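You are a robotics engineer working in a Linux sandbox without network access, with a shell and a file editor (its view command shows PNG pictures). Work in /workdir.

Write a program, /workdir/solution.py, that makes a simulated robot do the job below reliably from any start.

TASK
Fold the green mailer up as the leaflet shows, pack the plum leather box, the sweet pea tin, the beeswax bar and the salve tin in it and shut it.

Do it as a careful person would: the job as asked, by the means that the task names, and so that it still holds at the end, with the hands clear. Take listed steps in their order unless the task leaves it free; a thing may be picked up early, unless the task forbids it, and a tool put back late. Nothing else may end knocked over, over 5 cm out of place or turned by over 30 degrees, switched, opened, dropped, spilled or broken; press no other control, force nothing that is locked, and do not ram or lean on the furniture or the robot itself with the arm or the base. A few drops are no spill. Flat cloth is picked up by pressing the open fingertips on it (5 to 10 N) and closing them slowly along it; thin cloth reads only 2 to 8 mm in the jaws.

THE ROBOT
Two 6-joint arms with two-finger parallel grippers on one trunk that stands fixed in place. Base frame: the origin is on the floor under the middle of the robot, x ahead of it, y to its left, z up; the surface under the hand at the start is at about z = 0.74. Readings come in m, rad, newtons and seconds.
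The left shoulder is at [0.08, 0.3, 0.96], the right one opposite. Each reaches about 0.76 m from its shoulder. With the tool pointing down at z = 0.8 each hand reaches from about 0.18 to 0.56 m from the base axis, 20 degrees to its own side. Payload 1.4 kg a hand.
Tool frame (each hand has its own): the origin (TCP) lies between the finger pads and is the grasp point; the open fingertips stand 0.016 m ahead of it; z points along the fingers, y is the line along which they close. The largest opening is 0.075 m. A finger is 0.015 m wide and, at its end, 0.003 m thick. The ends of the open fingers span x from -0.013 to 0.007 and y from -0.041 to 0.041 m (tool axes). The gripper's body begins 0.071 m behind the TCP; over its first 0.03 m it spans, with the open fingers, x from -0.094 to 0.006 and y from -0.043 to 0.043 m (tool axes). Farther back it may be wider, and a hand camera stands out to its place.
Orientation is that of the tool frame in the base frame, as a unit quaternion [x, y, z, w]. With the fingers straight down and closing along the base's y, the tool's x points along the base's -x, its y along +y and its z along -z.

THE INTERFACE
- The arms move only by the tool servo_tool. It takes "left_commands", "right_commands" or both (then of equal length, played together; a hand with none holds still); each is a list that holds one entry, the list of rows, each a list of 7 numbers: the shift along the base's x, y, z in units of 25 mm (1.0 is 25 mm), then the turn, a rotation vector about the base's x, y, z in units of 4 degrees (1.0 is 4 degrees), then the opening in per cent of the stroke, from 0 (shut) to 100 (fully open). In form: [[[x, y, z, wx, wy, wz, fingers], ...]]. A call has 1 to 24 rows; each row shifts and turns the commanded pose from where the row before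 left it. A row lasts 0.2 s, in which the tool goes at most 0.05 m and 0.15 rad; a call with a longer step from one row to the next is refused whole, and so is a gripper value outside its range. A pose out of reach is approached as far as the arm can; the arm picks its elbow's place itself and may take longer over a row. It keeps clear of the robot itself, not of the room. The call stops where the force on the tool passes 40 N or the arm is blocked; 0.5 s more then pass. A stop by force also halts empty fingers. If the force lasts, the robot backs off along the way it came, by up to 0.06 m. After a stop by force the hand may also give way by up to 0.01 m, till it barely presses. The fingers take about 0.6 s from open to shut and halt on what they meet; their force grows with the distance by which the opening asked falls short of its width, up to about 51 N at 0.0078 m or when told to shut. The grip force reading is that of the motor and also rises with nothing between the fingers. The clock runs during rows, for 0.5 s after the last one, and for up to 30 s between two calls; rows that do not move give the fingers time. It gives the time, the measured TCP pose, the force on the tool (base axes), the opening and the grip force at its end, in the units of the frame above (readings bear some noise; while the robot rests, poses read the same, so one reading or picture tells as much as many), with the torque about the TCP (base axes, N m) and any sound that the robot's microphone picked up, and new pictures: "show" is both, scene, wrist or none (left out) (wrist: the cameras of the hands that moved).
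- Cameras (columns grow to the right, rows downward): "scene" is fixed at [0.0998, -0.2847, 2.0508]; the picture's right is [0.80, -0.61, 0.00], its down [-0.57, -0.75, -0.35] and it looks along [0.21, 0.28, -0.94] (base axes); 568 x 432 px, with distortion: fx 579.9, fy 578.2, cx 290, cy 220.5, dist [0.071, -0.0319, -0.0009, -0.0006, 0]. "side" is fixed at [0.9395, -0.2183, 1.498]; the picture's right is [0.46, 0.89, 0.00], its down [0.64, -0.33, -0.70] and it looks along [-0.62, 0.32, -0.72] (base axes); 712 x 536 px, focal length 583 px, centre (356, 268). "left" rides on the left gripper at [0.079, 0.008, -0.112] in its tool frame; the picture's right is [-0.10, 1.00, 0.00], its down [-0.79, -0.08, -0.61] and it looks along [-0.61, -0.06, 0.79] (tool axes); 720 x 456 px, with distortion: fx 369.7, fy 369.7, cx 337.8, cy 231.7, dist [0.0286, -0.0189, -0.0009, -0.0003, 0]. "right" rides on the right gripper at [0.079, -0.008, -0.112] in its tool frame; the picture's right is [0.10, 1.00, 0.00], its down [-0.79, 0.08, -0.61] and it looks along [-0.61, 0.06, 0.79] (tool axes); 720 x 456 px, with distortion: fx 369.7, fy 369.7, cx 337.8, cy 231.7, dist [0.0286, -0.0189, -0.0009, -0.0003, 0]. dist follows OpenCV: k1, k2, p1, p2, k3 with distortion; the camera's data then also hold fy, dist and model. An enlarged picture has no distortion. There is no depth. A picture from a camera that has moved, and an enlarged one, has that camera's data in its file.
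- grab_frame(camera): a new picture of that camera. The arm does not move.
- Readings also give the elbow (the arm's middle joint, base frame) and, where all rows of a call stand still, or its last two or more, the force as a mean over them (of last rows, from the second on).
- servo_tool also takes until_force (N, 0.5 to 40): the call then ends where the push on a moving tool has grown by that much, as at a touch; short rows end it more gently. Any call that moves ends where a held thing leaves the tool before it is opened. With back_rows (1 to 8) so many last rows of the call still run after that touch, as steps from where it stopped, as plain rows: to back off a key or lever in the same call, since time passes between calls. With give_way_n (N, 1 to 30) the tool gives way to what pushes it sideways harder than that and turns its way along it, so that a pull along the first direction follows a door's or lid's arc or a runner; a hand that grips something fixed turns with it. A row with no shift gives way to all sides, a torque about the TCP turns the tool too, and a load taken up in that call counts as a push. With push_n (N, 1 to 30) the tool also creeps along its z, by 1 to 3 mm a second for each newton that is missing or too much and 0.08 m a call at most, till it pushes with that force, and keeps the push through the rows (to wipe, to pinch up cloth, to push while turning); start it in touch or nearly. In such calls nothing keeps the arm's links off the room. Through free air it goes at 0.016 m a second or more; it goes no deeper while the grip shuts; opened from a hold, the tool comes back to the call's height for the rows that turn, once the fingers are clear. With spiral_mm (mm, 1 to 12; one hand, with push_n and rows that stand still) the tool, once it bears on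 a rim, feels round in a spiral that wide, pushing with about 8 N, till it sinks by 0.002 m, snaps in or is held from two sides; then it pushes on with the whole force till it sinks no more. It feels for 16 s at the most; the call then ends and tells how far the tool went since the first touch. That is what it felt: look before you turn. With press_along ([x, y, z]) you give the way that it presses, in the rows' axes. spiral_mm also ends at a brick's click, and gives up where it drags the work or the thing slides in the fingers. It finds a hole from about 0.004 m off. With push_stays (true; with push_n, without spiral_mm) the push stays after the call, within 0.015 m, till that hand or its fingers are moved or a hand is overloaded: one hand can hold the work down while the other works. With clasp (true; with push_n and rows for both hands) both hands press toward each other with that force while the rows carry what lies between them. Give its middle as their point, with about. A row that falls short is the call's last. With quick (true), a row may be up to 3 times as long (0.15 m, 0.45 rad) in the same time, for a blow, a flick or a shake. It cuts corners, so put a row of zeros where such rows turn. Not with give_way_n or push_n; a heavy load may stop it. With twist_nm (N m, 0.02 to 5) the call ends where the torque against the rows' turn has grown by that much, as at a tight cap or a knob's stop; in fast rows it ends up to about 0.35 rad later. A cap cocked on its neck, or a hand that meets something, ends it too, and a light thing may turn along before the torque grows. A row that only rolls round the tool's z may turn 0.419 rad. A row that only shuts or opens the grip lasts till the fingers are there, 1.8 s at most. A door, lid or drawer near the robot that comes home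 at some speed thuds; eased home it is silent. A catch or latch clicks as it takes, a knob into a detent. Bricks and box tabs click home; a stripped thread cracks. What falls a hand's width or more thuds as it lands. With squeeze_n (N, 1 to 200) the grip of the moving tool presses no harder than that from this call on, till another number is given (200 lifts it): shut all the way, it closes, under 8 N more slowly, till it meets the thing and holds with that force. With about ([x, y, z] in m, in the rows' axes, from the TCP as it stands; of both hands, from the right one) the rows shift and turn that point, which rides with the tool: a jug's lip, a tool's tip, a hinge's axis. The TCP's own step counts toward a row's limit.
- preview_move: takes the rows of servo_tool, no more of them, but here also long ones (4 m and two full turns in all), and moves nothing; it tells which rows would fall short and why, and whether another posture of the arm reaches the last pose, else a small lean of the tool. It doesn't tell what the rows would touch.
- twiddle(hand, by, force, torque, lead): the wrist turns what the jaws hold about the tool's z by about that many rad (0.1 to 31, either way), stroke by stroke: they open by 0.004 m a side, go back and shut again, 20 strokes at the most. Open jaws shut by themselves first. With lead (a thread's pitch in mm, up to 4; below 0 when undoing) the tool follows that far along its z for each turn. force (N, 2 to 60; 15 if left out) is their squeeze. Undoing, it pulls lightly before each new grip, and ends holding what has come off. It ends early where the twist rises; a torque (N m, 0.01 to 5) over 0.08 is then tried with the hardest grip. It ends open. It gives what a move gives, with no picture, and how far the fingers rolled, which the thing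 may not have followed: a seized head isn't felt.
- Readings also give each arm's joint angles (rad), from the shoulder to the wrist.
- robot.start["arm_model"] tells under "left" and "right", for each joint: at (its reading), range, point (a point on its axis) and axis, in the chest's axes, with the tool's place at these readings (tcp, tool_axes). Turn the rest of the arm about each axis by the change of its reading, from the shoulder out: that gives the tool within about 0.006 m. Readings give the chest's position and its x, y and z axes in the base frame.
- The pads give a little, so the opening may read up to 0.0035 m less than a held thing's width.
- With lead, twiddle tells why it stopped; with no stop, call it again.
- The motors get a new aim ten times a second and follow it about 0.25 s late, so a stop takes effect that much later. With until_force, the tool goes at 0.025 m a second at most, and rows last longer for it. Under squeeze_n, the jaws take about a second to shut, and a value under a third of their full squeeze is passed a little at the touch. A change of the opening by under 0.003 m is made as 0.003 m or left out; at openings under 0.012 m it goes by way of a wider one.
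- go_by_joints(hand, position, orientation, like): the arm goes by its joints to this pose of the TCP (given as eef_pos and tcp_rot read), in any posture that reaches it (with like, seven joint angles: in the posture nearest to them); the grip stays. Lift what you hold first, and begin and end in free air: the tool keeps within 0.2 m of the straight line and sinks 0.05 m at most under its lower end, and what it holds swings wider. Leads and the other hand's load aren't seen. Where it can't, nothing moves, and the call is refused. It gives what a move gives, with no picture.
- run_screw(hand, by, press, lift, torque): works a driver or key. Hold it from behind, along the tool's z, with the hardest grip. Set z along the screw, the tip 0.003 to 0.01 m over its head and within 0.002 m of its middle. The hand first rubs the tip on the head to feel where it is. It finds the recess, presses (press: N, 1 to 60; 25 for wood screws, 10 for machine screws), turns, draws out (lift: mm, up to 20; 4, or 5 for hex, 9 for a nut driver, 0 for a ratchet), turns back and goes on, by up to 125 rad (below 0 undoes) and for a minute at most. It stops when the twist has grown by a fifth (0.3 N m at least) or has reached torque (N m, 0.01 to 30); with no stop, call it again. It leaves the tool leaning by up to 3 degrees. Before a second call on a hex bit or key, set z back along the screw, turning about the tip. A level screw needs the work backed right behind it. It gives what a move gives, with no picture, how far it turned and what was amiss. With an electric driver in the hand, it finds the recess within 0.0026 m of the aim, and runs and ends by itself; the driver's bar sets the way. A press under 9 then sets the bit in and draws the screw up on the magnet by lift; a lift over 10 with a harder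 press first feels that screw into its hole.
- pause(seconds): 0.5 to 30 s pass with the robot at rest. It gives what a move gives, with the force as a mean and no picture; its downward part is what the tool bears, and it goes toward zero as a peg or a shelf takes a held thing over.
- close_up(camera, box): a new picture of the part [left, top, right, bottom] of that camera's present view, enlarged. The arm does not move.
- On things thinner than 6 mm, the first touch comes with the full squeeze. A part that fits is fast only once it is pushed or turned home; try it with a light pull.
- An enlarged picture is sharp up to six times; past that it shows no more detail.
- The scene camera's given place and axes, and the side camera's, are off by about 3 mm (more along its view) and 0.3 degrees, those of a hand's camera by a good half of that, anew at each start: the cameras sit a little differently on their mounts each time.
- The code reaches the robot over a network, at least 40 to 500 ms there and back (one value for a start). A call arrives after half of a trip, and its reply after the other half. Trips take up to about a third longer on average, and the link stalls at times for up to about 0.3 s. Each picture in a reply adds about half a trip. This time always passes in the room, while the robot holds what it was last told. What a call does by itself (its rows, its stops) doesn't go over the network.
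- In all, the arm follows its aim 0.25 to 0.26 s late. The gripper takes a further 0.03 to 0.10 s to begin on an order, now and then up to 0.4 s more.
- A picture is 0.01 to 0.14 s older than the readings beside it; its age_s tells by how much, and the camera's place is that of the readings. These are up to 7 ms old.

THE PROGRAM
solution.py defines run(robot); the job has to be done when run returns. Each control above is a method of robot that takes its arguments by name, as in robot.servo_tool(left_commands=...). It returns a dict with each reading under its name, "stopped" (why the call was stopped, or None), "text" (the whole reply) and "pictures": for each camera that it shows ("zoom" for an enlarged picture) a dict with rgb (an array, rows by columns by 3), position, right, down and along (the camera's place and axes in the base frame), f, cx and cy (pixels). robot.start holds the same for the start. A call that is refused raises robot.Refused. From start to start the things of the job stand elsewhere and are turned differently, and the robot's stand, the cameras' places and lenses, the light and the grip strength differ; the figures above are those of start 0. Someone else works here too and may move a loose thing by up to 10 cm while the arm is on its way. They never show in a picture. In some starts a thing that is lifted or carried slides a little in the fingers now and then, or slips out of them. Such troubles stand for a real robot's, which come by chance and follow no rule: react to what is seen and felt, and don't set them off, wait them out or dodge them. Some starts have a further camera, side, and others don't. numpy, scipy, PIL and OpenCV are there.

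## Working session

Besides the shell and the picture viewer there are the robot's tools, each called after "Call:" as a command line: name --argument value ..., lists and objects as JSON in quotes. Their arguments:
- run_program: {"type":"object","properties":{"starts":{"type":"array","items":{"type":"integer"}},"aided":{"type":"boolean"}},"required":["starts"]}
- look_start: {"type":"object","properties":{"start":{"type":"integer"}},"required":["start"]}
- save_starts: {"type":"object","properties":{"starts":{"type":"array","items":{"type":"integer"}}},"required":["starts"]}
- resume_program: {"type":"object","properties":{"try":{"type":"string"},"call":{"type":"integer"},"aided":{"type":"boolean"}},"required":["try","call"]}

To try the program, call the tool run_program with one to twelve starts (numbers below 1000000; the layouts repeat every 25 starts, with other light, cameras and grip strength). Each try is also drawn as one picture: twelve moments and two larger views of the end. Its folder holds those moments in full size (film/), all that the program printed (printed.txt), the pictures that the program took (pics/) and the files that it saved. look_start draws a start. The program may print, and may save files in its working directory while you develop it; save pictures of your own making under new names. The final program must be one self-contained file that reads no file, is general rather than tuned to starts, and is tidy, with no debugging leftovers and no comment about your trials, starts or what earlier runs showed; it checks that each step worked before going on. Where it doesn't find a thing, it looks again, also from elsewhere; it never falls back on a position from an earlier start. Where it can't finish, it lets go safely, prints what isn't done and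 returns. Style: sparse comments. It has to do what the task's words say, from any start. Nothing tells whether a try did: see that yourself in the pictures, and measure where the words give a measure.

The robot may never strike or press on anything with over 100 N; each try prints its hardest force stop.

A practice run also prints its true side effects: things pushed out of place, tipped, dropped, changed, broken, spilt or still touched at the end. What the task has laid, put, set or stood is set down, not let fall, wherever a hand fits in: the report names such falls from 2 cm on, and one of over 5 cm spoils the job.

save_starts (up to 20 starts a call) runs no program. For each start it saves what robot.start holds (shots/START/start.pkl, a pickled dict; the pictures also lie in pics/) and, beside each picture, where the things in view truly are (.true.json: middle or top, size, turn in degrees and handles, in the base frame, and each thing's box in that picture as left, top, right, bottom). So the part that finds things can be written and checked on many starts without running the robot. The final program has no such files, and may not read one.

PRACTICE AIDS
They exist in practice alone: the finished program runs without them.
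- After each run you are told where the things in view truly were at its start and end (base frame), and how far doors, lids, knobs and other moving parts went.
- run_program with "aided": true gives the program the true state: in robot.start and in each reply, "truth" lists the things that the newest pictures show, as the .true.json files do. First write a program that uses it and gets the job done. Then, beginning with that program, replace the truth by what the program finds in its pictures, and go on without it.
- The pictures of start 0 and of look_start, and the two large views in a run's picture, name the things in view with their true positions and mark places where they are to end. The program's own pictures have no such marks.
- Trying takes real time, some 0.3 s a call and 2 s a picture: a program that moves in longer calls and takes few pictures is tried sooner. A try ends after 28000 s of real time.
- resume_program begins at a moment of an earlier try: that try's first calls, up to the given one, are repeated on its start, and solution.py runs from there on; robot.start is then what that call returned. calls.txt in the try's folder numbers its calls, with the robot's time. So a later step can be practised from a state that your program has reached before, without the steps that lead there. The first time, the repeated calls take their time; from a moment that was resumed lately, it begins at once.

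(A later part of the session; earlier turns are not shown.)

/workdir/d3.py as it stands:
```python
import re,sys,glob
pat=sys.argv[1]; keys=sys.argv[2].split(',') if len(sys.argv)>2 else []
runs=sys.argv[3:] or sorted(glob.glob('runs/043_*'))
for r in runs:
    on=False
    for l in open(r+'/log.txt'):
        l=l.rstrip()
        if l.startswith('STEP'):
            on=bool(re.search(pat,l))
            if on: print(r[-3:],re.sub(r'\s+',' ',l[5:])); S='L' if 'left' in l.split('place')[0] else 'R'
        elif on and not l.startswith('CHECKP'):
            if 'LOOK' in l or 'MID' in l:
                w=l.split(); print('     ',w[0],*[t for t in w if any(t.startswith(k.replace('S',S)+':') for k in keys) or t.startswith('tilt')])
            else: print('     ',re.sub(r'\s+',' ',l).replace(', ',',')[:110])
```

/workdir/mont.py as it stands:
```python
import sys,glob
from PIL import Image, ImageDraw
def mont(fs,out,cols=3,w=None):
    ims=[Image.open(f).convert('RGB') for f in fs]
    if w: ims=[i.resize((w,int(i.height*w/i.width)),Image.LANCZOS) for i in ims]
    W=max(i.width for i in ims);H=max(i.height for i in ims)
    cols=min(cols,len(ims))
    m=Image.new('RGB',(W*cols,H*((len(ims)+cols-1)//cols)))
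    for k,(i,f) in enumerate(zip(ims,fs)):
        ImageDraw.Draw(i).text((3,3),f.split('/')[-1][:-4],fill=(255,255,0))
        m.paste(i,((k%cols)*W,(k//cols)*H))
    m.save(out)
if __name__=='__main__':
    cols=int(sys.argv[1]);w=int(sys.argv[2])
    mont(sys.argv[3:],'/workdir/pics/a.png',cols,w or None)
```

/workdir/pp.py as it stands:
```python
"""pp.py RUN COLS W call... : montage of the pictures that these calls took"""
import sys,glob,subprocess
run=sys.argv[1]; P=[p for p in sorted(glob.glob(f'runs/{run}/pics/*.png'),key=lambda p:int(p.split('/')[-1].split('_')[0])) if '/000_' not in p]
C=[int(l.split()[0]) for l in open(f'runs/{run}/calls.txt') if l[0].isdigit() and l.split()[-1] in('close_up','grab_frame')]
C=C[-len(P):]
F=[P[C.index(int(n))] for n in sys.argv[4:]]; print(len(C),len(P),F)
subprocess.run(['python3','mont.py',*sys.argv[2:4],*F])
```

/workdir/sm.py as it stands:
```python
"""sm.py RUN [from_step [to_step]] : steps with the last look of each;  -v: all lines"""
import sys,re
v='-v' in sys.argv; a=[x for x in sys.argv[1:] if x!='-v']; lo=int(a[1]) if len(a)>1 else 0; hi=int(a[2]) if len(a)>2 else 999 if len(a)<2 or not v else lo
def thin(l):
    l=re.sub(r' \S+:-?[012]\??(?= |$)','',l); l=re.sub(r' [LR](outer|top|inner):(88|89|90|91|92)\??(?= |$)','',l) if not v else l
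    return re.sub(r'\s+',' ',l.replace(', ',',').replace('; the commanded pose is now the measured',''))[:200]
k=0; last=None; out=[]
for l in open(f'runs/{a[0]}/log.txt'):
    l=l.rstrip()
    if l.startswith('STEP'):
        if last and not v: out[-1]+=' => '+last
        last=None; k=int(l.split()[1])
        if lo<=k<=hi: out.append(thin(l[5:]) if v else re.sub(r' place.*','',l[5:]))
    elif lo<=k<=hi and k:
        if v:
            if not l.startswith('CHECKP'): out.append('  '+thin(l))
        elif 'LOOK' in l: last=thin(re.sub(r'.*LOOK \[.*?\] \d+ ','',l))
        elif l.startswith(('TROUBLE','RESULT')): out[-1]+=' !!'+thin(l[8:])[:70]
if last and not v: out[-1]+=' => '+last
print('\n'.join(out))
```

```bash
cd /workdir; python3 d3.py "fold the (left|right) side" Souter,Stop,Sinner,back,front,Sbe,Sfe | cut -c1-110 | awk '/^[0-9]/{printf "\n%s\n",$0;next}{sub(/^ +/,"");printf " | %s",$0}' | sed -E 's/ \| force[^|]*//g; s/across (left|right) //' | cut -c1-1000; python3 pp.py 043_start106 3 520 251 255 257
```

```text
102 14 fold the right side 1 place [ 0.377 0.018 -3.809] left ears
 | 0 0.7 (((0.012),(0.0)),-1,(32,42,0.6944444444444445)) | 188 335s r [16,-273,74] e[-1,-2,0] F[4,1,0] g52 | LOOK Rbe:86? Rfe:87? Rinner:0(5) Router:52?(20) Rtop:14(8) back:90 front:89 | 190 337s r [14,-273,45] e[-3,-2,-1] F[0,0,2] g52 | 191 338s r [14,-273,38] e[-3,-2,0] F[1,0,3] g52 | 192 343s r [9,-99,56] e[-3,5,0] F[-1,-1,4] g53 | MID Rbe:90(87) Rfe:90(87) Rinner:14(5) Router:88(20) Rtop:98(8) back:90 front:89| 194 346s r [10,-102,32] e[-2,2,11] F[-8,-3,14] g21 | MID Rbe:90(87) Rfe:90(87) Rinner:67(5) Router:89(20) Rtop:96(8) back:90? front:89?| MID Rbe:90(87) Rfe:90(87) Rinner:67(80) Router:89 Rtop:96(90) back:90? front:89?| 197 349s r [16,-97,23] e[4,7,8] F[-4,0,17] g24 | MID Rbe:90(87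) Rfe:90(87) Rinner:68(80) Router:89 Rtop:94(90) back:90 front:89? | 199 351s r [15,-101,24] e[3,4,3] F[1,1,-5] g24 | 200 352s r [14,-106,26] e[2,-2,5] F[2,1,-2] g8 | MID tilt1 Rbe:90(87) Rfe:90(87) Rinner:110(80) Router:90 Rtop:70(90) back:90 front:89? | 203 356s r [14,-104,16] e[2,2,1] F[0,0,24] g
102 17 fold the left side 1 place [ 0.377 0.018 -4.092] right side
 | 0 0.7 (((-0.012),(0.0)),1,(-32,-42,0.6944444444444445)) | 240 408s l [15,262,85] e[-1,-1,-1] F[0,-1,4] g52 | LOOK tilt1 Lbe:75?(83) Lfe:86? Linner:1(8) Louter:54?(27) Ltop:23(8) back:87 front:88 | 242 410s l [15,262,57] e[-1,-1,-2] F[0,1,3] g52 | 243 411s l [16,262,50] e[0,-1,-2] F[0,1,3] g52 | 244 416s l [14,95,57] e[2,-9,1] F[0,0,5] g54 | MID Lbe:89(83) Lfe:89(87) Linner:21(8) Louter:86(27) Ltop:91(8) back:87 front:88| 246 418s l [14,98,31] e[2,-6,10] F[-8,4,16] g22 | MID Lbe:90(83) Lfe:90(87) Linner:66(8) Louter:89(27) Ltop:96(8) back:87? front:88?| MID Lbe:90(83) Lfe:90(87) Linner:66(80) Louter:89 Ltop:96(90) back:87? front:88?| 249 421s l [22,96,24] e[9,-8,9] F[-4,1,17] g25 | MID Lbe:90(83) Lfe:90(87) Linner:66(80) Louter:89 Ltop:96(90) back:87? front:88? | 251 423s l [20,96,26] e[7,-8,4] F[2,-2,-5] g24 | 252 425s l [18,102,26] e[6,-2,5] F[1,-1,-4] g8 | MID Lbe:90(83) Lfe:90(87) Linner:107(80) Louter:90 Ltop:73(90) back:87? front:88? | 255 428s l [18,102,16] e[6,0,2] F[2,0,25] 
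106 17 fold the right side 1 place [0.381 0.072 0.725] left ears
 | 0 0.7 (((0.012),(0.0)),-1,(32,42,0.6944444444444445)) | 250 474s r [16,-275,61] e[-1,-1,-2] F[0,2,2] g53 | LOOK Rbe:90? Rfe:87? Rinner:0(5) Router:40?(13) Rtop:19(13) back:92 front:90 | 252 476s r [15,-275,34] e[-2,-1,-3] F[0,-1,2] g53 | 253 477s r [16,-275,27] e[-1,-1,-2] F[0,1,2] g53 | 254 482s r [16,-108,66] e[4,-3,10] F[-7,-8,15] g53 | MID Rbe:90 Rfe:90(87) Rinner:32(5) Router:68(13) Rtop:79(13) back:92 front:90| 256 484s r [51,-84,68] e[37,20,45] F[-1,-1,13] g19 | MID Rbe:90 Rfe:88 Rinner:34(5) Router:70(13) Rtop:77(13) back:92? front:90?| MID Rbe:90 Rfe:88 Rinner:34(80) Router:70(90) Rtop:77(90) back:92? front:90?| 259 488s r [54,-66,63] e[39,37,46] F[-1,-1,19] g0 | MID Rbe:90 Rfe:88? Rinner:73(80) Router:72(90) Rtop:44(90) back:92 front:90? | 261 490s r [45,-73,66] e[31,30,43] F[0,1,6] g0 | 262 492s r [44,-73,65] e[30,30,42] F[-1,0,5] g0 | MID Rbe:90 Rfe:90(87) Rinner:66(80) Router:72(90) Rtop:50(90) back:92 front:90? | 265 498s r [53,-48,71] e[39,26,54] F[-1,-1,6] g0 stopped
106 18 fold the right side 2 place [ 0.374 0.057 -2.596] left ears
 | 2 0.7 (((0.012),(0.0)),-1,(32,42,0.6944444444444445)) | 272 510s r [11,-150,102] e[-1,0,-1] F[-3,0,0] g55 ['stops so far: 1'] | LOOK Rbe:89 Rfe:86 Rinner:52(43) Router:42 Rtop:45(54) back:92?(88) front:90? | 274 512s r [10,-150,74] e[-2,-1,-2] F[-1,1,2] g55 ['stops so far: 1'] | 275 513s r [12,-149,69] e[0,1,1] F[-1,0,4] g55 ['stops so far: 1'] | 276 518s r [8,-119,47] e[-4,-14,-8] F[-1,-4,6] g53 ['stops so far: 1'] | MID Rbe:86(88) Rfe:87 Rinner:67(43) Router:18(42) Rtop:62(54) back:92?(88) front:82(88)| 278 520s r [23,-101,32] e[11,3,11] F[-1,-2,7] g19 ['stops so far: 1'] | MID Rbe:95(88) Rfe:93(87) Rinner:86(43) Router:14(42) Rtop:75(54) back:92?(88) front:92(88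)| MID Rbe:95(88) Rfe:93(87) Rinner:86(80) Router:14(90) Rtop:75(90) back:92?(88) front:92(88)| 282 524s r [17,-107,12] e[4,-2,-3] F[2,1,9] g0 ['stops so far: 1'] | MID Rbe:100(88) Rfe:89(87) Rinner:99(80) Router:10(90) Rtop:84(90) back:92?(88) front:92(88) | 284 526s r [13,-110,20] e[0,-5,-1] F[1,-1,-4] g0 ['stops so far:
111 17 fold the right side 1 place [ 0.378 0.057 -1.378] left ears
 | 0 0.7 (((0.012),(0.0)),-1,(32,42,0.6944444444444445)) | 225 484s r [16,-275,67] e[-1,-1,1] F[0,1,2] g53 | LOOK Rbe:89? Rfe:88? Rinner:0(2) Router:44?(16) Rtop:16(13) back:92 front:89 | 227 486s r [15,-275,39] e[-2,-1,0] F[0,0,2] g53 | 228 488s r [16,-275,32] e[-1,-1,0] F[0,1,3] g53 | 229 493s r [15,-105,67] e[3,0,12] F[-7,-8,15] g53 | MID Rbe:90 Rfe:90 Rinner:31(2) Router:70(16) Rtop:80(13) back:92 front:89| 231 496s r [56,-107,71] e[42,-2,47] F[0,-4,15] g20 | MID Rbe:92(90) Rfe:89 Rinner:27(2) Router:72(16) Rtop:82(13) back:92? front:89?| MID Rbe:92(90) Rfe:89 Rinner:27(80) Router:72(90) Rtop:82(90) back:92? front:89?| 234 500s r [59,-62,72] e[45,41,55] F[1,0,3] g0 stopped in row 11 (right hand): the arm was blocked (hand | 236 504s r [12,-106,121] e[0,-1,1] F[-1,0,-3] g69 ['stops so far: 1'] | TROUBLE Stopped('a hand was held up (stopped in row 11 (right hand): the arm was blocked (hand on someth | LOOK Rbe:89 Rfe:89(90) Rinner:41(35) Router:40 Rtop:44(51) back:92 front:89?(88)
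111 18 fold the right side 2 place [ 0.38 0.058 -0.602] left ears
 | 0 0.7 (((0.012),(0.0)),-1,(32,42,0.6944444444444445)) | 241 511s r [10,-164,110] e[-2,-1,-2] F[3,3,-1] g54 ['stops so far: 1'] | LOOK Rbe:89 Rfe:89 Rinner:41(35) Router:40 Rtop:44(49) back:92? front:89?(88) | 243 513s r [11,-163,84] e[-1,0,-1] F[-1,1,2] g54 ['stops so far: 1'] | 244 515s r [11,-163,75] e[-1,0,-2] F[0,1,2] g54 ['stops so far: 1'] | 245 519s r [1,-122,39] e[-11,-16,-15] F[0,-2,4] g54 ['stops so far: 1'] | MID Rbe:89 Rfe:82(90) Rinner:61(35) Router:7(40) Rtop:74(49) back:83(91) front:85(88)| 247 522s r [8,-106,20] e[-4,-2,-1] F[-2,-1,5] g19 ['stops so far: 1'] | MID Rbe:89 Rfe:88(90) Rinner:83(35) Router:-0(40) Rtop:89(49) back:82(91) front:85?(88)| MID Rbe:89 Rfe:88(90) Rinner:83(80) Router:-0(90) Rtop:90 back:82(91) front:85?(88)| 250 526s r [14,-99,18] e[1,5,3] F[-2,0,16] g2 ['stops so far: 1'] | MID Rbe:88 Rfe:87(90) Rinner:82(80) Router:0(90) Rtop:77(90) back:82?(91) front:86(88) | 252 528s r [12,-104,20] e[0,1,-1] F[0,0,-3] g2 ['stops so far: 1'] | 253 529s r [12
112 13 fold the left side 1 place [ 0.38 -0.092 -5.038] right ears
 | 0 0.7 (((-0.012),(0.0)),1,(-32,-42,0.6944444444444445)) | 178 346s l [15,270,77] e[-1,1,1] F[4,-2,-1] g52 | LOOK Lbe:87? Lfe:86? Linner:1(5) Louter:53?(21) Ltop:15(10) back:91 front:88 | 180 348s l [16,269,48] e[0,0,-2] F[0,0,3] g52 | 181 350s l [14,270,39] e[-2,1,-3] F[1,1,3] g52 | 182 355s l [11,97,56] e[-1,-7,1] F[-1,2,5] g54 | MID Lbe:90(88) Lfe:89(87) Linner:18(5) Louter:88(21) Ltop:94(10) back:91 front:88| 184 357s l [11,100,32] e[-1,-4,11] F[-6,4,13] g21 | MID Lbe:90(88) Lfe:90(87) Linner:66(5) Louter:89(21) Ltop:96(10) back:91? front:88?| MID Lbe:90(88) Lfe:90(87) Linner:66(80) Louter:89 Ltop:96(90) back:91? front:88?| 187 361s l [18,96,21] e[6,-8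,6] F[-2,2,16] g26 | MID Lbe:90(88) Lfe:90(87) Linner:68(80) Louter:89 Ltop:95(90) back:91 front:88? | 189 363s l [16,99,21] e[4,-5,0] F[2,-3,-5] g25 | 190 364s l [15,106,23] e[3,1,2] F[0,-1,-2] g9 | MID tilt1 Lbe:90(88) Lfe:90(87) Linner:111(80) Louter:90 Ltop:69(90) back:91 front:88? | 192 368s l [16,105,17] e[3,0,2] F[-3,-2,26] g
112 15 fold the right side 1 place [ 0.379 -0.091 -4.707] left side
 | 0 0.7 (((0.012),(0.0)),-1,(32,42,0.6944444444444445)) | 213 404s r [12,-272,70] e[-5,-1,-1] F[1,1,3] g53 | LOOK Rbe:76?(81) Rfe:88? Rinner:0(7) Router:47?(17) Rtop:17(10) back:87 front:88 | 215 406s r [13,-273,43] e[-4,-1,-1] F[0,-1,2] g53 | 216 407s r [16,-273,43] e[-1,-1,0] F[-5,1,1] g53 | 217 408s r [14,-272,35] e[-3,0,-1] F[1,-2,3] g53 | 218 413s r [9,-102,58] e[-3,3,2] F[0,0,7] g54 | MID Rbe:89(81) Rfe:90 Rinner:16(7) Router:87(17) Rtop:95(10) back:87 front:88| 220 416s r [12,-100,31] e[0,4,10] F[-8,-1,16] g21 | MID Rbe:90(81) Rfe:90 Rinner:66(7) Router:89(17) Rtop:96(10) back:87? front:88?| MID Rbe:90(81) Rfe:90 Rinner:66(80) Router:89 Rtop:96(90) back:87? front:88?| 224 420s r [21,-97,23] e[8,7,8] F[-4,1,15] g24 | MID Rbe:90(81) Rfe:90 Rinner:67(80) Router:89 Rtop:95(90) back:87? front:88? | 226 422s r [17,-100,25] e[4,5,4] F[2,2,-6] g24 | 227 424s r [16,-106,26] e[3,-1,5] F[2,2,-4] g9 | MID tilt1 Rbe:90(81) Rfe:90 Rinner:107(80) Router:90 Rtop:73(90) back:87? front:88? | 232
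114 18 fold the left side 1 place [ 0.385 -0.016 1.292] right ears
 | 0 0.7 (((-0.012),(0.0)),1,(-32,-42,0.6944444444444445)) | 216 392s l [14,272,65] e[-3,0,-3] F[0,-3,3] g52 | LOOK Lbe:88? Lfe:86? Linner:0(5) Louter:42?(14) Ltop:21(16) back:89 front:90 | 218 394s l [15,272,39] e[-2,0,-2] F[0,1,3] g52 | 219 395s l [15,272,31] e[-2,0,-1] F[0,0,3] g52 | 220 400s l [11,97,57] e[-1,-7,1] F[-3,3,4] g53 | MID Lbe:89 Lfe:89(86) Linner:20(5) Louter:86(14) Ltop:91(16) back:89 front:90| 222 402s l [11,102,29] e[-1,-2,8] F[-7,5,15] g22 | MID Lbe:90 Lfe:90(86) Linner:66(5) Louter:89(14) Ltop:96(16) back:89? front:90| MID Lbe:90 Lfe:90(86) Linner:66(80) Louter:89 Ltop:96(90) back:89? front:90| 225 406s l [17,97,19] e[4,-7,5] F[-3,0,15] g26 | MID Lbe:90 Lfe:90(86) Linner:67(80) Louter:89 Ltop:95(90) back:89? front:90 | 227 408s l [15,101,22] e[3,-4,1] F[0,-2,-5] g25 | 228 410s l [14,106,23] e[2,2,2] F[0,0,-5] g9 | MID tilt1 Lbe:90 Lfe:90(86) Linner:107(80) Louter:90 Ltop:73(90) back:89? front:90 | 231 413s l [13,105,13] e[1,-1,-1] F[-2,-3,25] g9 ['heard: click,cli
114 20 fold the right side 1 place [ 0.384 -0.016 1.104] left side
 | 0 0.7 (((0.012),(0.0)),-1,(32,42,0.6944444444444445)) | 253 448s r [14,-269,76] e[-3,0,1] F[0,0,3] g53 | LOOK Rbe:80?(84) Rfe:87? Rinner:1(4) Router:52?(21) Rtop:15(11) back:88 front:90 | 255 450s r [14,-268,49] e[-2,2,0] F[1,-1,3] g53 | 256 451s r [14,-270,40] e[-3,0,-1] F[0,1,2] g53 | 257 456s r [11,-99,58] e[-1,5,3] F[-2,-1,6] g53 | MID Rbe:89(84) Rfe:90(88) Rinner:17(4) Router:87(21) Rtop:94(11) back:88 front:90| 259 458s r [11,-100,33] e[-1,4,12] F[-10,-4,17] g21 | MID Rbe:90(84) Rfe:90(88) Rinner:66(4) Router:89(21) Rtop:96(11) back:88? front:90?| MID Rbe:90(84) Rfe:90(88) Rinner:66(80) Router:89 Rtop:96(90) back:88? front:90?| 262 462s r [19,-96,24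] e[6,9,9] F[-4,-2,15] g24 | MID Rbe:90(84) Rfe:90(88) Rinner:66(80) Router:89 Rtop:96(90) back:88? front:90? | 264 464s r [17,-98,25] e[5,6,4] F[2,2,-5] g24 | 265 466s r [15,-103,26] e[3,1,4] F[2,0,-3] g9 | MID Rbe:90(84) Rfe:90(88) Rinner:109(80) Router:90 Rtop:71(90) back:88? front:90? | 268 470s r [16,-102,17] e[4,1,2] F[1,0,24]
118 17 fold the right side 1 place [0.381 0.033 0.692] left ears
 | 0 0.7 (((0.012),(0.0)),-1,(32,42,0.6944444444444445)) | 260 468s r [15,-269,69] e[-2,1,-2] F[0,1,3] g52 | LOOK Rbe:90? Rfe:83? Rinner:0(8) Router:41?(14) Rtop:24(16) back:91 front:89 | 262 470s r [15,-269,42] e[-2,1,-3] F[0,0,3] g52 | 263 472s r [15,-269,33] e[-2,1,-3] F[0,0,3] g52 | 264 477s r [15,-95,57] e[3,9,2] F[-1,-2,6] g53 | MID Rbe:90 Rfe:89(83) Rinner:25(8) Router:84(14) Rtop:87(16) back:91 front:89| 266 479s r [14,-102,30] e[1,3,9] F[-7,-3,16] g22 | MID Rbe:90 Rfe:90(83) Rinner:65(8) Router:89(14) Rtop:97(16) back:91? front:89?| MID Rbe:90 Rfe:90(83) Rinner:65(80) Router:89 Rtop:97(90) back:91? front:89?| 269 482s r [19,-96,24] e[7,9,9] F[-4,0,18] g25 | MID Rbe:90 Rfe:90(83) Rinner:66(80) Router:89 Rtop:96(90) back:91 front:89? | 271 484s r [19,-100,23] e[7,4,2] F[1,1,-4] g25 | 272 486s r [18,-106,25] e[5,-2,4] F[1,-1,-2] g8 | MID Rbe:90 Rfe:90(83) Rinner:107(80) Router:90 Rtop:74(90) back:91 front:89? | 275 490s r [16,-103,16] e[4,3,1] F[0,3,24] g10 ['heard: click,click']
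118 19 fold the left side 1 place [0.38 0.033 0.8 ] right side
 | 0 0.7 (((-0.012),(0.0)),1,(-32,-42,0.6944444444444445)) | 298 525s l [12,271,71] e[-4,1,-2] F[0,-1,3] g52 | LOOK Lbe:83? Lfe:87? Linner:0(4) Louter:52?(20) Ltop:13(10) back:89 front:89 | 300 527s l [12,271,46] e[-5,1,-1] F[-1,1,2] g52 | 301 528s l [14,271,43] e[-3,0,-3] F[-5,1,2] g52 | 302 529s l [17,270,48] e[0,-1,2] F[0,1,-2] g52 | 303 531s l [13,269,38] e[-3,-2,0] F[1,2,3] g52 | 304 535s l [11,97,58] e[-1,-7,2] F[-2,2,6] g54 | MID Lbe:89(83) Lfe:89 Linner:18(4) Louter:86(20) Ltop:92(10) back:89 front:89| 306 538s l [12,100,33] e[0,-4,12] F[-9,3,18] g21 | MID Lbe:90(83) Lfe:90(88) Linner:66(4) Louter:89(20) Ltop:96(10) back:89? front:89?| MID Lbe:90(83) Lfe:90(88) Linner:66(80) Louter:89 Ltop:96(90) back:89? front:89?| 309 541s l [19,97,26] e[7,-8,11] F[-5,1,17] g24 | MID Lbe:90(83) Lfe:90(88) Linner:67(80) Louter:89 Ltop:96(90) back:89? front:89? | 311 543s l [19,98,26] e[6,-6,5] F[1,-2,-4] g24 | 312 545s l [18,99,29] e[6,-5,7] F[-1,1,0] g18 | MID tilt1 Lbe:90(83) Lfe:90(88) Linn
118 20 fold the left side 2 place [0.382 0.032 0.165] right side
 | 12 0.7 (((-0.012),(0.0)),1,(-32,-42,0.6944444444444445)) | 322 559s l [10,130,91] e[-2,-1,-1] F[3,-2,0] g60 | LOOK Lbe:86(83) Lfe:87? Linner:52(55) Louter:50 Ltop:55(53) back:89? front:89? | 324 561s l [14,130,68] e[1,-1,2] F[-2,0,6] g60 | 325 563s l [16,128,66] e[4,-3,8] F[-6,2,10] g60 | 326 566s l [1,125,43] e[-11,19,-11] F[-1,5,7] g65 | MID Lbe:83 Lfe:87 Linner:74(55) Louter:30(51) Ltop:52 back:89? front:89?| 328 569s l [10,127,32] e[-2,21,11] F[-13,6,23] g57 | MID Lbe:82 Lfe:82(88) Linner:53(55) Louter:26(51) Ltop:74(53) back:89? front:89?| MID Lbe:82 Lfe:82(88) Linner:53(80) Louter:26(90) Ltop:74(90) back:89? front:89?| 331 572s l [10,137,14] e[-2,31,0] F[-2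,1,5] g56 stopped in row 7 (left hand): the held thing left the to | 332 574s l [9,135,12] e[-3,29,-3] F[-3,6,16] g56 | MID Lbe:80(83) Lfe:69(88) Linner:51(80) Louter:7(90) Ltop:78(90) back:89? front:89? | 334 576s l [7,135,17] e[-5,29,-4] F[0,4,-3] g56 | 335 578s l [13,153,24] e[1,45,2] F[4,0,-7] g22 | MID Lbe:80(83) Lfe:49
118 24 fold the left side 3 place [ 0.39 0.021 -2.617] right side
 | 0 0.7 (((-0.012),(0.0)),1,(-32,-42,0.6944444444444445)) | 385 650s l [10,195,104] e[-2,1,-3] F[4,-2,0] g51 | LOOK Lbe:82? Lfe:83? Linner:9(38) Louter:22 Ltop:71(45) back:88 front:86? | 387 652s l [10,195,77] e[-2,2,-2] F[0,-1,2] g51 | 388 653s l [10,195,69] e[-2,1,-3] F[1,0,3] g51 | 389 658s l [-2,115,41] e[-14,10,-14] F[0,3,4] g53 | MID Lbe:83 Lfe:83 Linner:32(38) Louter:6(23) Ltop:112(45) back:88? front:86?| 391 660s l [8,110,25] e[-4,6,4] F[-7,2,13] g20 | MID Lbe:90(82) Lfe:90(84) Linner:43(38) Louter:0(23) Ltop:120(45) back:88? front:86?| MID Lbe:90(82) Lfe:90(84) Linner:43(80) Louter:0(90) Ltop:120(90) back:88? front:86?| 394 663s l [10,107,12] e[-2,3,-2] F[-4,2,17] g17 | MID Lbe:90(82) Lfe:90(84) Linner:85(80) Louter:0(90) Ltop:96(90) back:88? front:86? | 396 666s l [7,105,18] e[-5,0,-3] F[0,0,0] g3 | 397 667s l [7,105,18] e[-5,0,-3] F[0,1,0] g3 | MID Lbe:90(82) Lfe:90(84) Linner:71(80) Louter:2(90) Ltop:97(90) back:88? front:86? | 400 671s l [10,102,15] e[-3,-3,0] F[-6,0,26] 
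118 25 fold the left side 4 place [ 0.391 0.027 -3.041] right side
 | 0 0.7 (((-0.012),(0.0)),1,(-32,-42,0.6944444444444445)) | 420 702s l [8,182,81] e[-4,1,-4] F[0,-1,2] g52 | LOOK Lbe:83 Lfe:83? Linner:37(42) Louter:11 Ltop:72(68) back:88?(91) front:86?(90) | 422 704s l [10,182,56] e[-2,0,-2] F[0,2,4] g52 | 423 706s l [12,182,50] e[0,0,0] F[1,0,2] g52 | 424 710s l [-4,112,41] e[-15,7,-14] F[1,1,3] g53 | MID Lbe:83 Lfe:83 Linner:51(42) Louter:6(11) Ltop:95(68) back:88?(91) front:86?(90)| 426 713s l [8,107,23] e[-4,2,2] F[-6,0,10] g20 | MID Lbe:89(82) Lfe:89(84) Linner:64(42) Louter:0(11) Ltop:104(68) back:88?(91) front:86?(90)| MID Lbe:89(82) Lfe:89(84) Linner:64(80) Louter:0(90) Ltop:104(90) back:88?(91) front:86?(90)| 429 716s l [10,101,13] e[-2,-3,-2] F[-2,-1,12] g14 | MID Lbe:90(82) Lfe:90(84) Linner:84(80) Louter:0(90) Ltop:98(90) back:88?(91) front:86?(90) | 431 719s l [5,102,18] e[-7,-2,-2] F[0,-2,-1] g2 | 432 720s l [5,102,18] e[-7,-2,-2] F[-2,-2,0] g2 | MID Lbe:91(82) Lfe:90(84) Linner:72(80) Louter:2(90) Ltop:98(90) back:88?(91) front:86?(9
118 29 fold the left side 5 place [ 0.396 0.037 -0.144] right side
 | 31 3.2 (((-0.004),(1.0)),1,(-32,-45,2.1736111111111107)) | 466 789s l [3,216,96] e[-2,0,-2] F[4,0,0] g52 ['stops so far: 1,the hardest at 40 N'] | LOOK Lbe:84? Lfe:72?(70) Linner:26(43) Louter:9(14) Ltop:55(34) back:89 front:90? | 468 791s l [1,217,67] e[-3,0,-3] F[0,0,2] g52 ['stops so far: 1,the hardest at 40 N'] | 469 792s l [2,216,68] e[-2,0,-3] F[0,1,-2] g52 ['stops so far: 1,the hardest at 40 N'] | 470 794s l [2,216,59] e[-2,0,-3] F[-1,1,3] g52 ['stops so far: 1,the hardest at 40 N'] | 471 798s l [-11,116,37] e[-14,10,-18] F[-2,3,2] g53 ['stops so far: 1,the hardest at 40 N'] | MID tilt1 Lbe:84 Lfe:82(70) Linner:54(43) Louter:3(14) Ltop:97(34) back:89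 front:90?| 473 800s l [-2,107,15] e[-5,3,-5] F[-1,0,5] g20 ['stops so far: 1,the hardest at 40 N'] | MID tilt1 Lbe:93(84) Lfe:93(70) Linner:71(43) Louter:0(14) Ltop:106(34) back:89? front:90?| MID tilt1 Lbe:93(84) Lfe:93(70) Linner:71(80) Louter:0(90) Ltop:106(90) back:89? front:90?| 476 804s l [3,102,15] e[-1,-2,-2] F[-1,0,16] g
119 13 fold the left side 1 place [ 0.375 -0.009 3.209] right ears
 | 0 0.7 (((-0.012),(0.0)),1,(-32,-42,0.6944444444444445)) | 187 326s l [14,272,68] e[-3,0,-2] F[0,-1,2] g52 | LOOK Lbe:86? Lfe:88? Linner:0(6) Louter:48?(18) Ltop:16(9) back:88 front:91 | 189 328s l [14,272,43] e[-3,0,0] F[0,1,2] g52 | 190 329s l [15,272,34] e[-2,0,-1] F[-1,1,2] g52 | 191 334s l [12,101,56] e[0,-3,1] F[0,2,6] g54 | MID Lbe:89(86) Lfe:90(88) Linner:19(6) Louter:88(18) Ltop:94(9) back:88 front:91| 193 336s l [12,102,34] e[0,-3,13] F[-10,4,18] g20 | MID Lbe:90(86) Lfe:90(88) Linner:66(6) Louter:89(18) Ltop:97(9) back:88? front:91| MID Lbe:90(86) Lfe:90(88) Linner:66(80) Louter:89 Ltop:97(90) back:88? front:91| 197 339s l [20,98,23] e[7,-7,8] F[-2,0,15] g25 | MID Lbe:90(86) Lfe:90(88) Linner:66(80) Louter:89 Ltop:96(90) back:88? front:91 | 199 341s l [16,100,25] e[4,-4,4] F[1,0,-5] g25 | 200 342s l [15,106,26] e[3,1,5] F[2,-2,-2] g9 | MID tilt1 Lbe:90(86) Lfe:90(88) Linner:109(80) Louter:90 Ltop:71(90) back:88? front:91 | 204 346s l [17,104,19] e[4,-1,4] F[-2,-2,22] g9 ['
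119 15 fold the right side 1 place [ 0.374 -0.008 3.434] left side
 | 0 0.7 (((0.012),(0.0)),-1,(32,42,0.6944444444444445)) | 234 378s r [14,-273,70] e[-2,-2,0] F[1,0,2] g52 | LOOK Rbe:76?(81) Rfe:86 Rinner:0(6) Router:47?(17) Rtop:17(11) back:87 front:89 | 237 380s r [14,-272,43] e[-2,0,0] F[-1,-1,2] g52 | 239 382s r [14,-272,35] e[-3,0,0] F[-1,-1,4] g52 | 241 387s r [10,-99,57] e[-1,6,1] F[-1,-1,5] g53 | MID Rbe:89(81) Rfe:89(86) Rinner:15(6) Router:87(17) Rtop:95(11) back:87 front:89| 244 389s r [10,-102,33] e[-2,2,12] F[-8,-4,16] g21 | MID Rbe:90(81) Rfe:90(86) Rinner:66(6) Router:89(17) Rtop:96(11) back:87? front:89?| MID Rbe:90(81) Rfe:90(86) Rinner:66(80) Router:89 Rtop:96(90) back:87? front:89?| 248 392s r [19,-98,24] e[6,7,9] F[-4,-2,17] g25 | MID Rbe:90(81) Rfe:90(86) Rinner:67(80) Router:89 Rtop:96(90) back:87? front:89? | 251 394s r [16,-100,25] e[4,4,4] F[1,2,-4] g24 | 253 396s r [16,-105,27] e[4,0,6] F[-1,0,-4] g9 | MID Rbe:90(81) Rfe:90(86) Rinner:110(80) Router:90 Rtop:70(90) back:87? front:89? | 256 399s r [16,-105,16] e[4,0,1] F[1,2,
183 183 ['runs/043_start106/pics/287_right.png', 'runs/043_start106/pics/292_zoom.png', 'runs/043_start106/pics/294_zoom.png']
```

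View /workdir/pics/a.png

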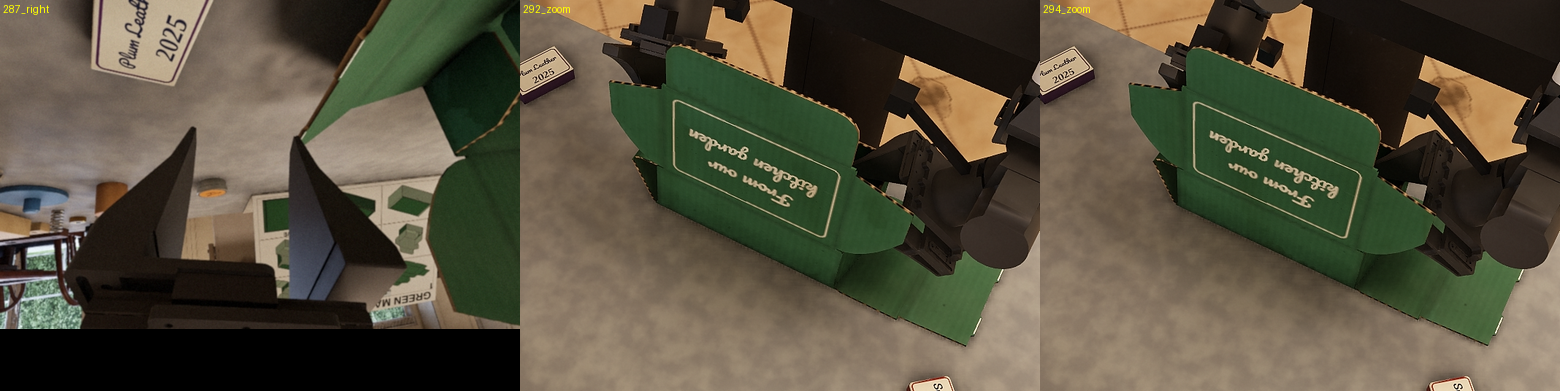

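```bash
cd /workdir; j(){ awk '/^[0-9]/{printf "\n%s",substr($0,1,28);next}/MID|LOOK|TROUB|stopped|miss|across|steer|plan|hoist/{sub(/^ +/,"");printf " | %s",substr($0,1,90)}'; }; python3 d3.py "brace" back,front,lid,Lwing,Rwing | grep -v 104 | j | cut -c1-260; echo;  python3 d3.py "fold the back" back,lid,Lwing,Rwing | grep -v " plan \|steer" | j | sed 's/ [LR]wing:-\?[01]?\?\( \|$\)/ /g' | cut -c1-260
```

```text
102 10 brace the walls 1 pla | LOOK Lwing:1 back:79 front:86 lid:1 | MID Lwing:1 back:85(79) front:86 lid:1 | LOOK Lwing:1 back:89 front:89 | TROUBLE Failure('there is no clear way for the hands') | LOOK Lwing:1? Rwing:1 back:77 front:87 lid:1 | TROUBLE Failur
106 11 brace the walls 1 pla | LOOK Lwing:2 Rwing:-1? back:75 front:86 lid:1 | MID Lwing:2 Rwing:-1? back:89(75) front:86 lid:1 | LOOK Lwing:1 Rwing:-1? back:92 front:89
111 11 brace the walls 1 pla | LOOK Lwing:1 back:75 front:86 lid:1 | MID Lwing:1 back:89(75) front:86 lid:1 | LOOK Lwing:1 back:92 front:89
112 9 brace the walls 1 plac | LOOK Lwing:1? Rwing:1 back:76 front:86 lid:1 | MID Lwing:1? Rwing:1 back:88(75) front:86 lid:1 | LOOK Lwing:1? Rwing:1 back:90 front:88
114 10 brace the walls 1 pla | TROUBLE NoPlan('no hand can get at the ears') | LOOK Lwing:1? Rwing:9 back:73 front:87 lid:1
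114 12 brace the walls 2 pla | TROUBLE NoPlan('no hand can get at the ears') | LOOK Lwing:1 Rwing:9? back:72 front:86 lid:1
114 14 brace the walls 3 pla | LOOK Lwing:1? Rwing:9 back:71 front:85 lid:1 | MID Lwing:1? Rwing:9 back:86(71) front:85 | LOOK Lwing:1? Rwing:9 back:88 front:86 | LOOK Lwing:1? Rwing:9 back:90 front:90
118 12 brace the walls 1 pla | LOOK Lwing:2 back:76 front:87 lid:1 | MID Lwing:2 back:87(75) front:87 lid:1 | LOOK Lwing:1 back:90 front:89
119 9 brace the walls 1 plac | LOOK Rwing:1 back:73 front:86 lid:1 | MID Rwing:1 back:87(73) front:86 lid:1 | LOOK Rwing:1 back:88 front:88 | LOOK Rwing:1 back:88 front:92


102 3 fold the back wall 1 p | LOOK back:26 | MID back:143(25) lid:5(0) | LOOK back:72 lid:1
102 4 fold the back wall 2 p | LOOK back:72 lid:1 | MID back:145(72) lid:1 | LOOK back:145?(79) lid:1
104 3 fold the back wall 1 p | LOOK back:24? | MID Lwing:2(-0) back:17(24) | LOOK back:17 lid:-2
104 5 fold the back wall 2 p | LOOK back:26 lid:-2 | MID Rwing:1 back:145(26) lid:3(-1) | LOOK Rwing:1 back:77 lid:1
106 3 fold the back wall 1 p | LOOK back:19(25) lid:-1 | LOOK back:19 lid:-1 | MID Rwing:-2(-0) back:18 lid:-1 | LOOK Rwing:-2 back:17 lid:-2
106 5 fold the back wall 2 p | LOOK Rwing:-2? back:27 lid:-2 | MID Rwing:-1 back:144(26) lid:5(-1) | LOOK Rwing:-1? back:74 lid:1
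109 3 fold the back wall 1 p | LOOK back:25 | MID Lwing:-4(0) back:17(24) | LOOK back:17 lid:-2
109 5 fold the back wall 2 p | LOOK Rwing:-2(0) back:12(27) lid:-2 | LOOK Rwing:-2 back:12 lid:-2 | MID Rwing:-2 back:17(13) lid:-2 | LOOK Rwing:-2 back:17 lid:-2
109 8 fold the back wall 3 p | LOOK back:29 | MID Lwing:1(-0) back:142(29) | LOOK back:72
110 3 fold the back wall 1 p | LOOK Lwing:-3(-0) back:11(25) lid:-2(-0) | LOOK Lwing:-3 back:12 lid:-2 | MID Lwing:-2 back:16(11) lid:-2 | LOOK Lwing:-2 back:16? lid:-2
110 5 fold the back wall 2 p | LOOK Lwing:-2 back:12(26) lid:-2 | LOOK Lwing:-2 back:12 lid:-2 | MID Lwing:-2 back:16(12) lid:-2 | LOOK Lwing:-2 back:16 lid:-2
110 9 fold the back wall 3 p | LOOK Rwing:-2(0) back:12(30) lid:-2(0) | LOOK Rwing:-2 back:12 lid:-2 | MID Rwing:-2 back:15(11) lid:-2 | LOOK Rwing:-2 back:16 lid:-2
111 4 fold the back wall 1 p | TROUBLE Failure('there is no clear way for the hands') | LOOK back:24?
111 5 fold the back wall 2 p | LOOK back:24? | MID back:143(24) lid:4(-0) | LOOK back:75 lid:1
112 3 fold the back wall 1 p | LOOK back:25 | MID back:144(24) | LOOK back:75 lid:1
114 3 fold the back wall 1 p | LOOK back:23 | MID back:143(23) lid:5(-0) | LOOK back:72 lid:1
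115 4 fold the back wall 1 p | LOOK back:24 | MID Lwing:1(-0) back:143(23) | LOOK back:76 lid:1
118 3 fold the back wall 1 p | LOOK Rwing:-2(0) back:9(24) lid:-2(-0) | LOOK Rwing:-2 back:9 lid:-2 | MID Rwing:-2 back:13(9) lid:-2 | LOOK Rwing:-2 back:13? lid:-2
118 6 fold the back wall 2 p | LOOK back:29? | MID back:145(28) | LOOK back:75 lid:1
119 3 fold the back wall 1 p | LOOK back:26 | MID back:144(25) lid:4(-0) | LOOK back:144?(72) lid:1
121 3 fold the back wall 1 p | LOOK back:26? | MID back:18(26) | LOOK back:19 lid:-1
121 5 fold the back wall 2 p | LOOK Rwing:-3(0) back:12(30) lid:-2(-1) | LOOK Rwing:-3(-5) back:12 lid:-2 | MID Rwing:-2(-5) back:14(12) lid:-2 | LOOK Rwing:-2 back:14?(17) lid:-2
121 8 fold the back wall 3 p | LOOK back:28 | MID back:94(27) | LOOK back:49 lid:1
121 9 fold the back wall 4 p | LOOK back:47 lid:1 | 173 381s l [13,73,51] e[-7,3,19] F[2,0,2] g0 stopped in row 21 (right hand): the force on  | TROUBLE Stopped('a hand was held up (stopped in row 21 (right hand): the force on the tool | LOOK Rwing:2 back:84 l
```

```bash
cd /workdir; python3 sm.py 043_start110 | cut -c1-170; python3 sm.py 043_start121 | cut -c1-170;  python3 sm.py 043_start118 1 9 | cut -c1-170
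```

```text
1 find the mailer 1 => 17s dM [3.1,1.4] -0.0
2 start the back wall 1 => 97s dM [2.7,1.6] 0.3 Lbe:18 back:25
3 fold the back wall 1 => 139s dM [3.0,0.7] 0.5 Lbe:15 back:16?
4 start the back wall 2 => 176s dM [1.9,0.6] 0.2 Lbe:15 back:25
5 fold the back wall 2 => 226s dM [1.7,0.6] 0.3 Lbe:9 back:16
6 start the back wall 3 !!Failure('the ear did not rise') => 275s dM [2.0,1.9] -0.3 tilt7 Lbe:9 Lfe:0?(10) Linner:0?(4) Ltop:0(3) Rbe:5 Router:0(3) back:8(1) front:1?(14)
7 move the beeswax bar aside 1
8 start the back wall 4 => 332s dM [1.6,1.7] -0.3 Lbe:9 Rbe:5? back:28
9 fold the back wall 3 => 385s dM [1.6,2.0] -0.4 Lbe:9 Rbe:4 Rinner:-0?(-2) Rtop:0?(2) back:16
10 start the back wall 5 !!Failure('the ear did not rise') !!tart the back wall => 428s dM [1.7,0.8] 0.5 tilt6 Lbe:9 Lfe:0?(9) Linner:-0?(4) Ltop:0(2) Rbe:10 Rinner:-0(-3
1 find the mailer 1 => 19s dM [5.5,-3.4] -0.2
2 start the back wall 1 => 83s dM [4.0,-4.7] 0.3 Rbe:16 back:26
3 fold the back wall 1 => 120s dM [3.1,-4.5] 0.3 Rbe:16 back:19
4 start the back wall 2 => 156s dM [3.7,-4.5] 0.3 Rbe:14 back:28
5 fold the back wall 2 => 202s dM [3.1,-4.5] -0.2 Lbe:-1(-2) Rbe:13 back:14?(17)
6 start the back wall 3 !!Failure('the ear did not rise') => 241s dM [2.7,-4.9] -0.3 tilt8 Lbe:3 Lfe:0?(11) Linner:-0(2) Ltop:0(2) Rbe:13(17) Rfe:1?(14) Router:1(4) back:
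7 start the back wall 4 => 309s dM [2.0,-3.9] 0.3 Lbe:30 Rbe:10?(8) back:28
8 fold the back wall 3 => 356s dM [-0.2,-4.9] 0.2 Lbe:29(41) Lfe:0?(-7) Rbe:10 back:49
9 fold the back wall 4 !!Stopped('a hand was held up (stopped in row 21 (right hand): the force => 387s dM [-1.7,-4.5] -0.1 Lbe:5 Ltop:1?(3) Rinner:-0(-2) back:84 lid:6
10 start the front wall 1 !!NoPlan('no hand can get at the front wall') => 402s dM [-1.1,-4.3] 0.2 Lbe:5 Linner:1(-1) Ltop:1(4) back:84?(82) lid:6?
11 start the front wall 2 !!NoPlan('no hand can get at the front wall') => 402s dM [-1.1,-4.2] 0.2 Lbe:5 Linner:1(-2) Ltop:1(5) back:84?(82) lid:6?
12 start the front wall 3 !!NoPlan('no hand can get at the front wall') => 402s dM [-1.0,-4.2] 0.2 Lbe:5 Linner:1(-4) Ltop:1(6) Rtop:0(2) back:84?(82) lid:6?
13 start the front wall 4 !!NoPlan('no hand can get at the front wall') => 402s dM [-1.0,-4.2] 0.2 Lbe:5 Linner:1(-5) Ltop:1(7) Rtop:0(2) back:84?(82) lid:6?
14 start the front wall 5 !!NoPlan('no hand can get at the front wall') !!tart the front wall => 402s dM [-1.0,-4.2] 0.2 Lbe:5 Linner:1(-6) Ltop:1(8) Rtop:0(2) back:84?(8
1 find the mailer 1 => 18s dM [3.7,-2.9] 0.4
2 start the back wall 1 => 77s dM [2.5,-2.5] 0.4 Rbe:14 back:25
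3 fold the back wall 1 => 118s dM [3.0,-2.1] 0.3 Rbe:10 back:13?
4 start the back wall 2 !!Failure('the ear did not rise') => 158s dM [3.2,-2.0] 0.2 tilt10 Lbe:8 Ltop:0(2) Rbe:10 back:10(0) front:1?(21) lid:-2?(-0)
5 start the back wall 3 => 188s dM [2.3,-1.8] -0.4 Lbe:8? Rbe:10 back:29
6 fold the back wall 2 => 219s dM [2.7,-1.9] 0.4 Lbe:-7 Rbe:-3 back:75
7 start the front wall 1 => 268s dM [3.4,-1.7] -0.4 Lbe:-7 Lfe:18(15) Rbe:-3? back:74 front:47
8 stand the front wall up 1 => 294s dM [3.3,-2.6] 0.5 Lbe:-7 Lfe:17 Ltop:0(2) Rbe:-3 Rinner:-0(2) back:71 front:86
9 fold the left front ear 1 => 312s dM [3.1,-2.3] -0.3 Lbe:-7 Lfe:87 Ltop:0(2) Rbe:-3? Rinner:-0?(2) back:71? front:86
```

```bash
cd /workdir; f(){ echo $1; python3 sm.py 043_start$1 $2 $2 -v | sed -E 's/ [LR](be|fe|inner|outer|top):[^ ]+//g' | grep -v "steer\|force" | cut -c1-130; }; f 118 3; f 104 3; f 112 3;  python3 pp.py 043_start118 3 520 $(python3 sm.py 043_start118 3 3 -v | grep -m1 LOOK | awk '{print $3, $3+1,$3+2}')
```

```text
118
3 fold the back wall 1 place [ 0.392 0.033 -2.392] None None
   plan left 63 0 53.6 [ -22. -194. 18.]
   plan right 7 0 53.6 [-22. 194. 18.]
  43 92s l [-44,207,69] e[-20,15,36] F[-5,0,0] g71 r [149,-69,266] e[-54,24,247] F[7,0,1] g0
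  44 94s l [-25,192,32] e[0,-1,-1] F[-5,0,2] g71 r [201,-94,41] e[-1,-2,19] F[-10,-1,8] g0
  45 96s l [-26,191,11] e[-1,-1,-1] F[-1,1,3] g70
  46 98s l [-28,190,5] e[-3,-2,2] F[-4,0,22] g70
   LOOK [28,2] 47 98s dM [2.5,-2.5] 0.4 Rwing:-2(0) back:9(24) lid:-2(-0)
   LOOK [925,841] 51 98s dM [3.2,-2.1] 0.3 back:9
  52 107s r [191,-113,38] e[-4,-1,-3] F[9,0,-4] g0
  53 112s r [5,-83,15] e[-14,-12,-16] F[-5,-1,8] g0
  54 114s r [5,-84,11] e[-15,-12,-19] F[-3,-1,16] g0
   MID 55 114s dM [3.2,-2.1] 0.3 back:13(9)
  56 118s r [136,-129,115] e[1,-1,-4] F[-9,3,2] g0
   LOOK [1012,906] 60 118s dM [3.0,-2.1] 0.3 back:13?
104
3 fold the back wall 1 place [ 0.386 -0.007 2.511] None None
   plan left 82 0 53.6 [ -22. -194. 18.]
   plan right 96 0 53.6 [-22. 194. 18.]
   plan right 79 0 53.6 [-22. 194. 18.]
  46 104s l [164,166,61] e[-16,-3,11] F[-7,-1,2] g0 r [-26,-189,27] e[-3,4,-5] F[-4,-1,1] g69
  47 107s l [178,166,47] e[-2,-1,-4] F[-7,-2,3] g0 r [-28,-194,30] e[-2,-1,-3] F[-5,0,0] g69
  48 108s r [-25,-193,10] e[0,-1,-2] F[-1,0,2] g69
  49 111s r [-26,-192,5] e[-1,0,3] F[-1,0,23] g69
   LOOK [119,106] 50 111s dM [-0.9,-5.8] -0.5 back:24?
  51 114s l [201,116,26] e[2,4,-4] F[-8,2,3] g0
  52 120s l [10,76,28] e[-10,6,-3] F[-6,2,1] g0
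  53 121s l [16,83,11] e[-5,12,-20] F[0,1,18] g0
   MID 54 121s dM [-1.8,-4.8] -0.5 Lwing:2(-0) back:17(24)
  55 126s l [131,126,113] e[-2,1,-1] F[6,2,-2] g0
   LOOK [969,856] 59 126s dM [-1.9,-5.0] -0.5 back:17
112
3 fold the back wall 1 place [ 0.384 -0.089 -3.595] None None
   plan left 8 0 53.6 [ -22. -194. 18.]
  43 93s l [186,163,34] e[-9,22,-9] F[-8,0,2] g0 r [-41,-198,83] e[-17,-5,50] F[-5,0,1] g70
  44 97s l [195,138,50] e[1,0,0] F[-4,1,2] g0 r [-28,-193,32] e[-3,-1,0] F[-4,1,1] g70
  45 98s r [-28,-192,11] e[-3,0,-1] F[1,0,2] g70
  46 101s r [-28,-192,3] e[-3,0,0] F[-3,0,23] g70
   LOOK [36,32] 47 101s dM [-4.9,-1.6] 0.6 back:25
  48 103s l [195,111,36] e[0,-1,-3] F[-9,3,4] g0
  49 108s l [16,66,57] e[-4,-2,25] F[-5,4,8] g0
  50 110s l [16,67,44] e[-4,-2,13] F[0,3,23] g0
   MID 51 110s dM [-6.0,-0.6] 0.6 back:144(24)
  52 115s l [138,119,122] e[-2,2,-5] F[3,-1,0] g0
   LOOK [783,725] 56 115s dM [-3.5,-0.9] -0.3 back:75
232 232 ['runs/043_start118/pics/059_right.png', 'runs/043_start118/pics/060_zoom.png', 'runs/043_start118/pics/061_zoom.png']
```

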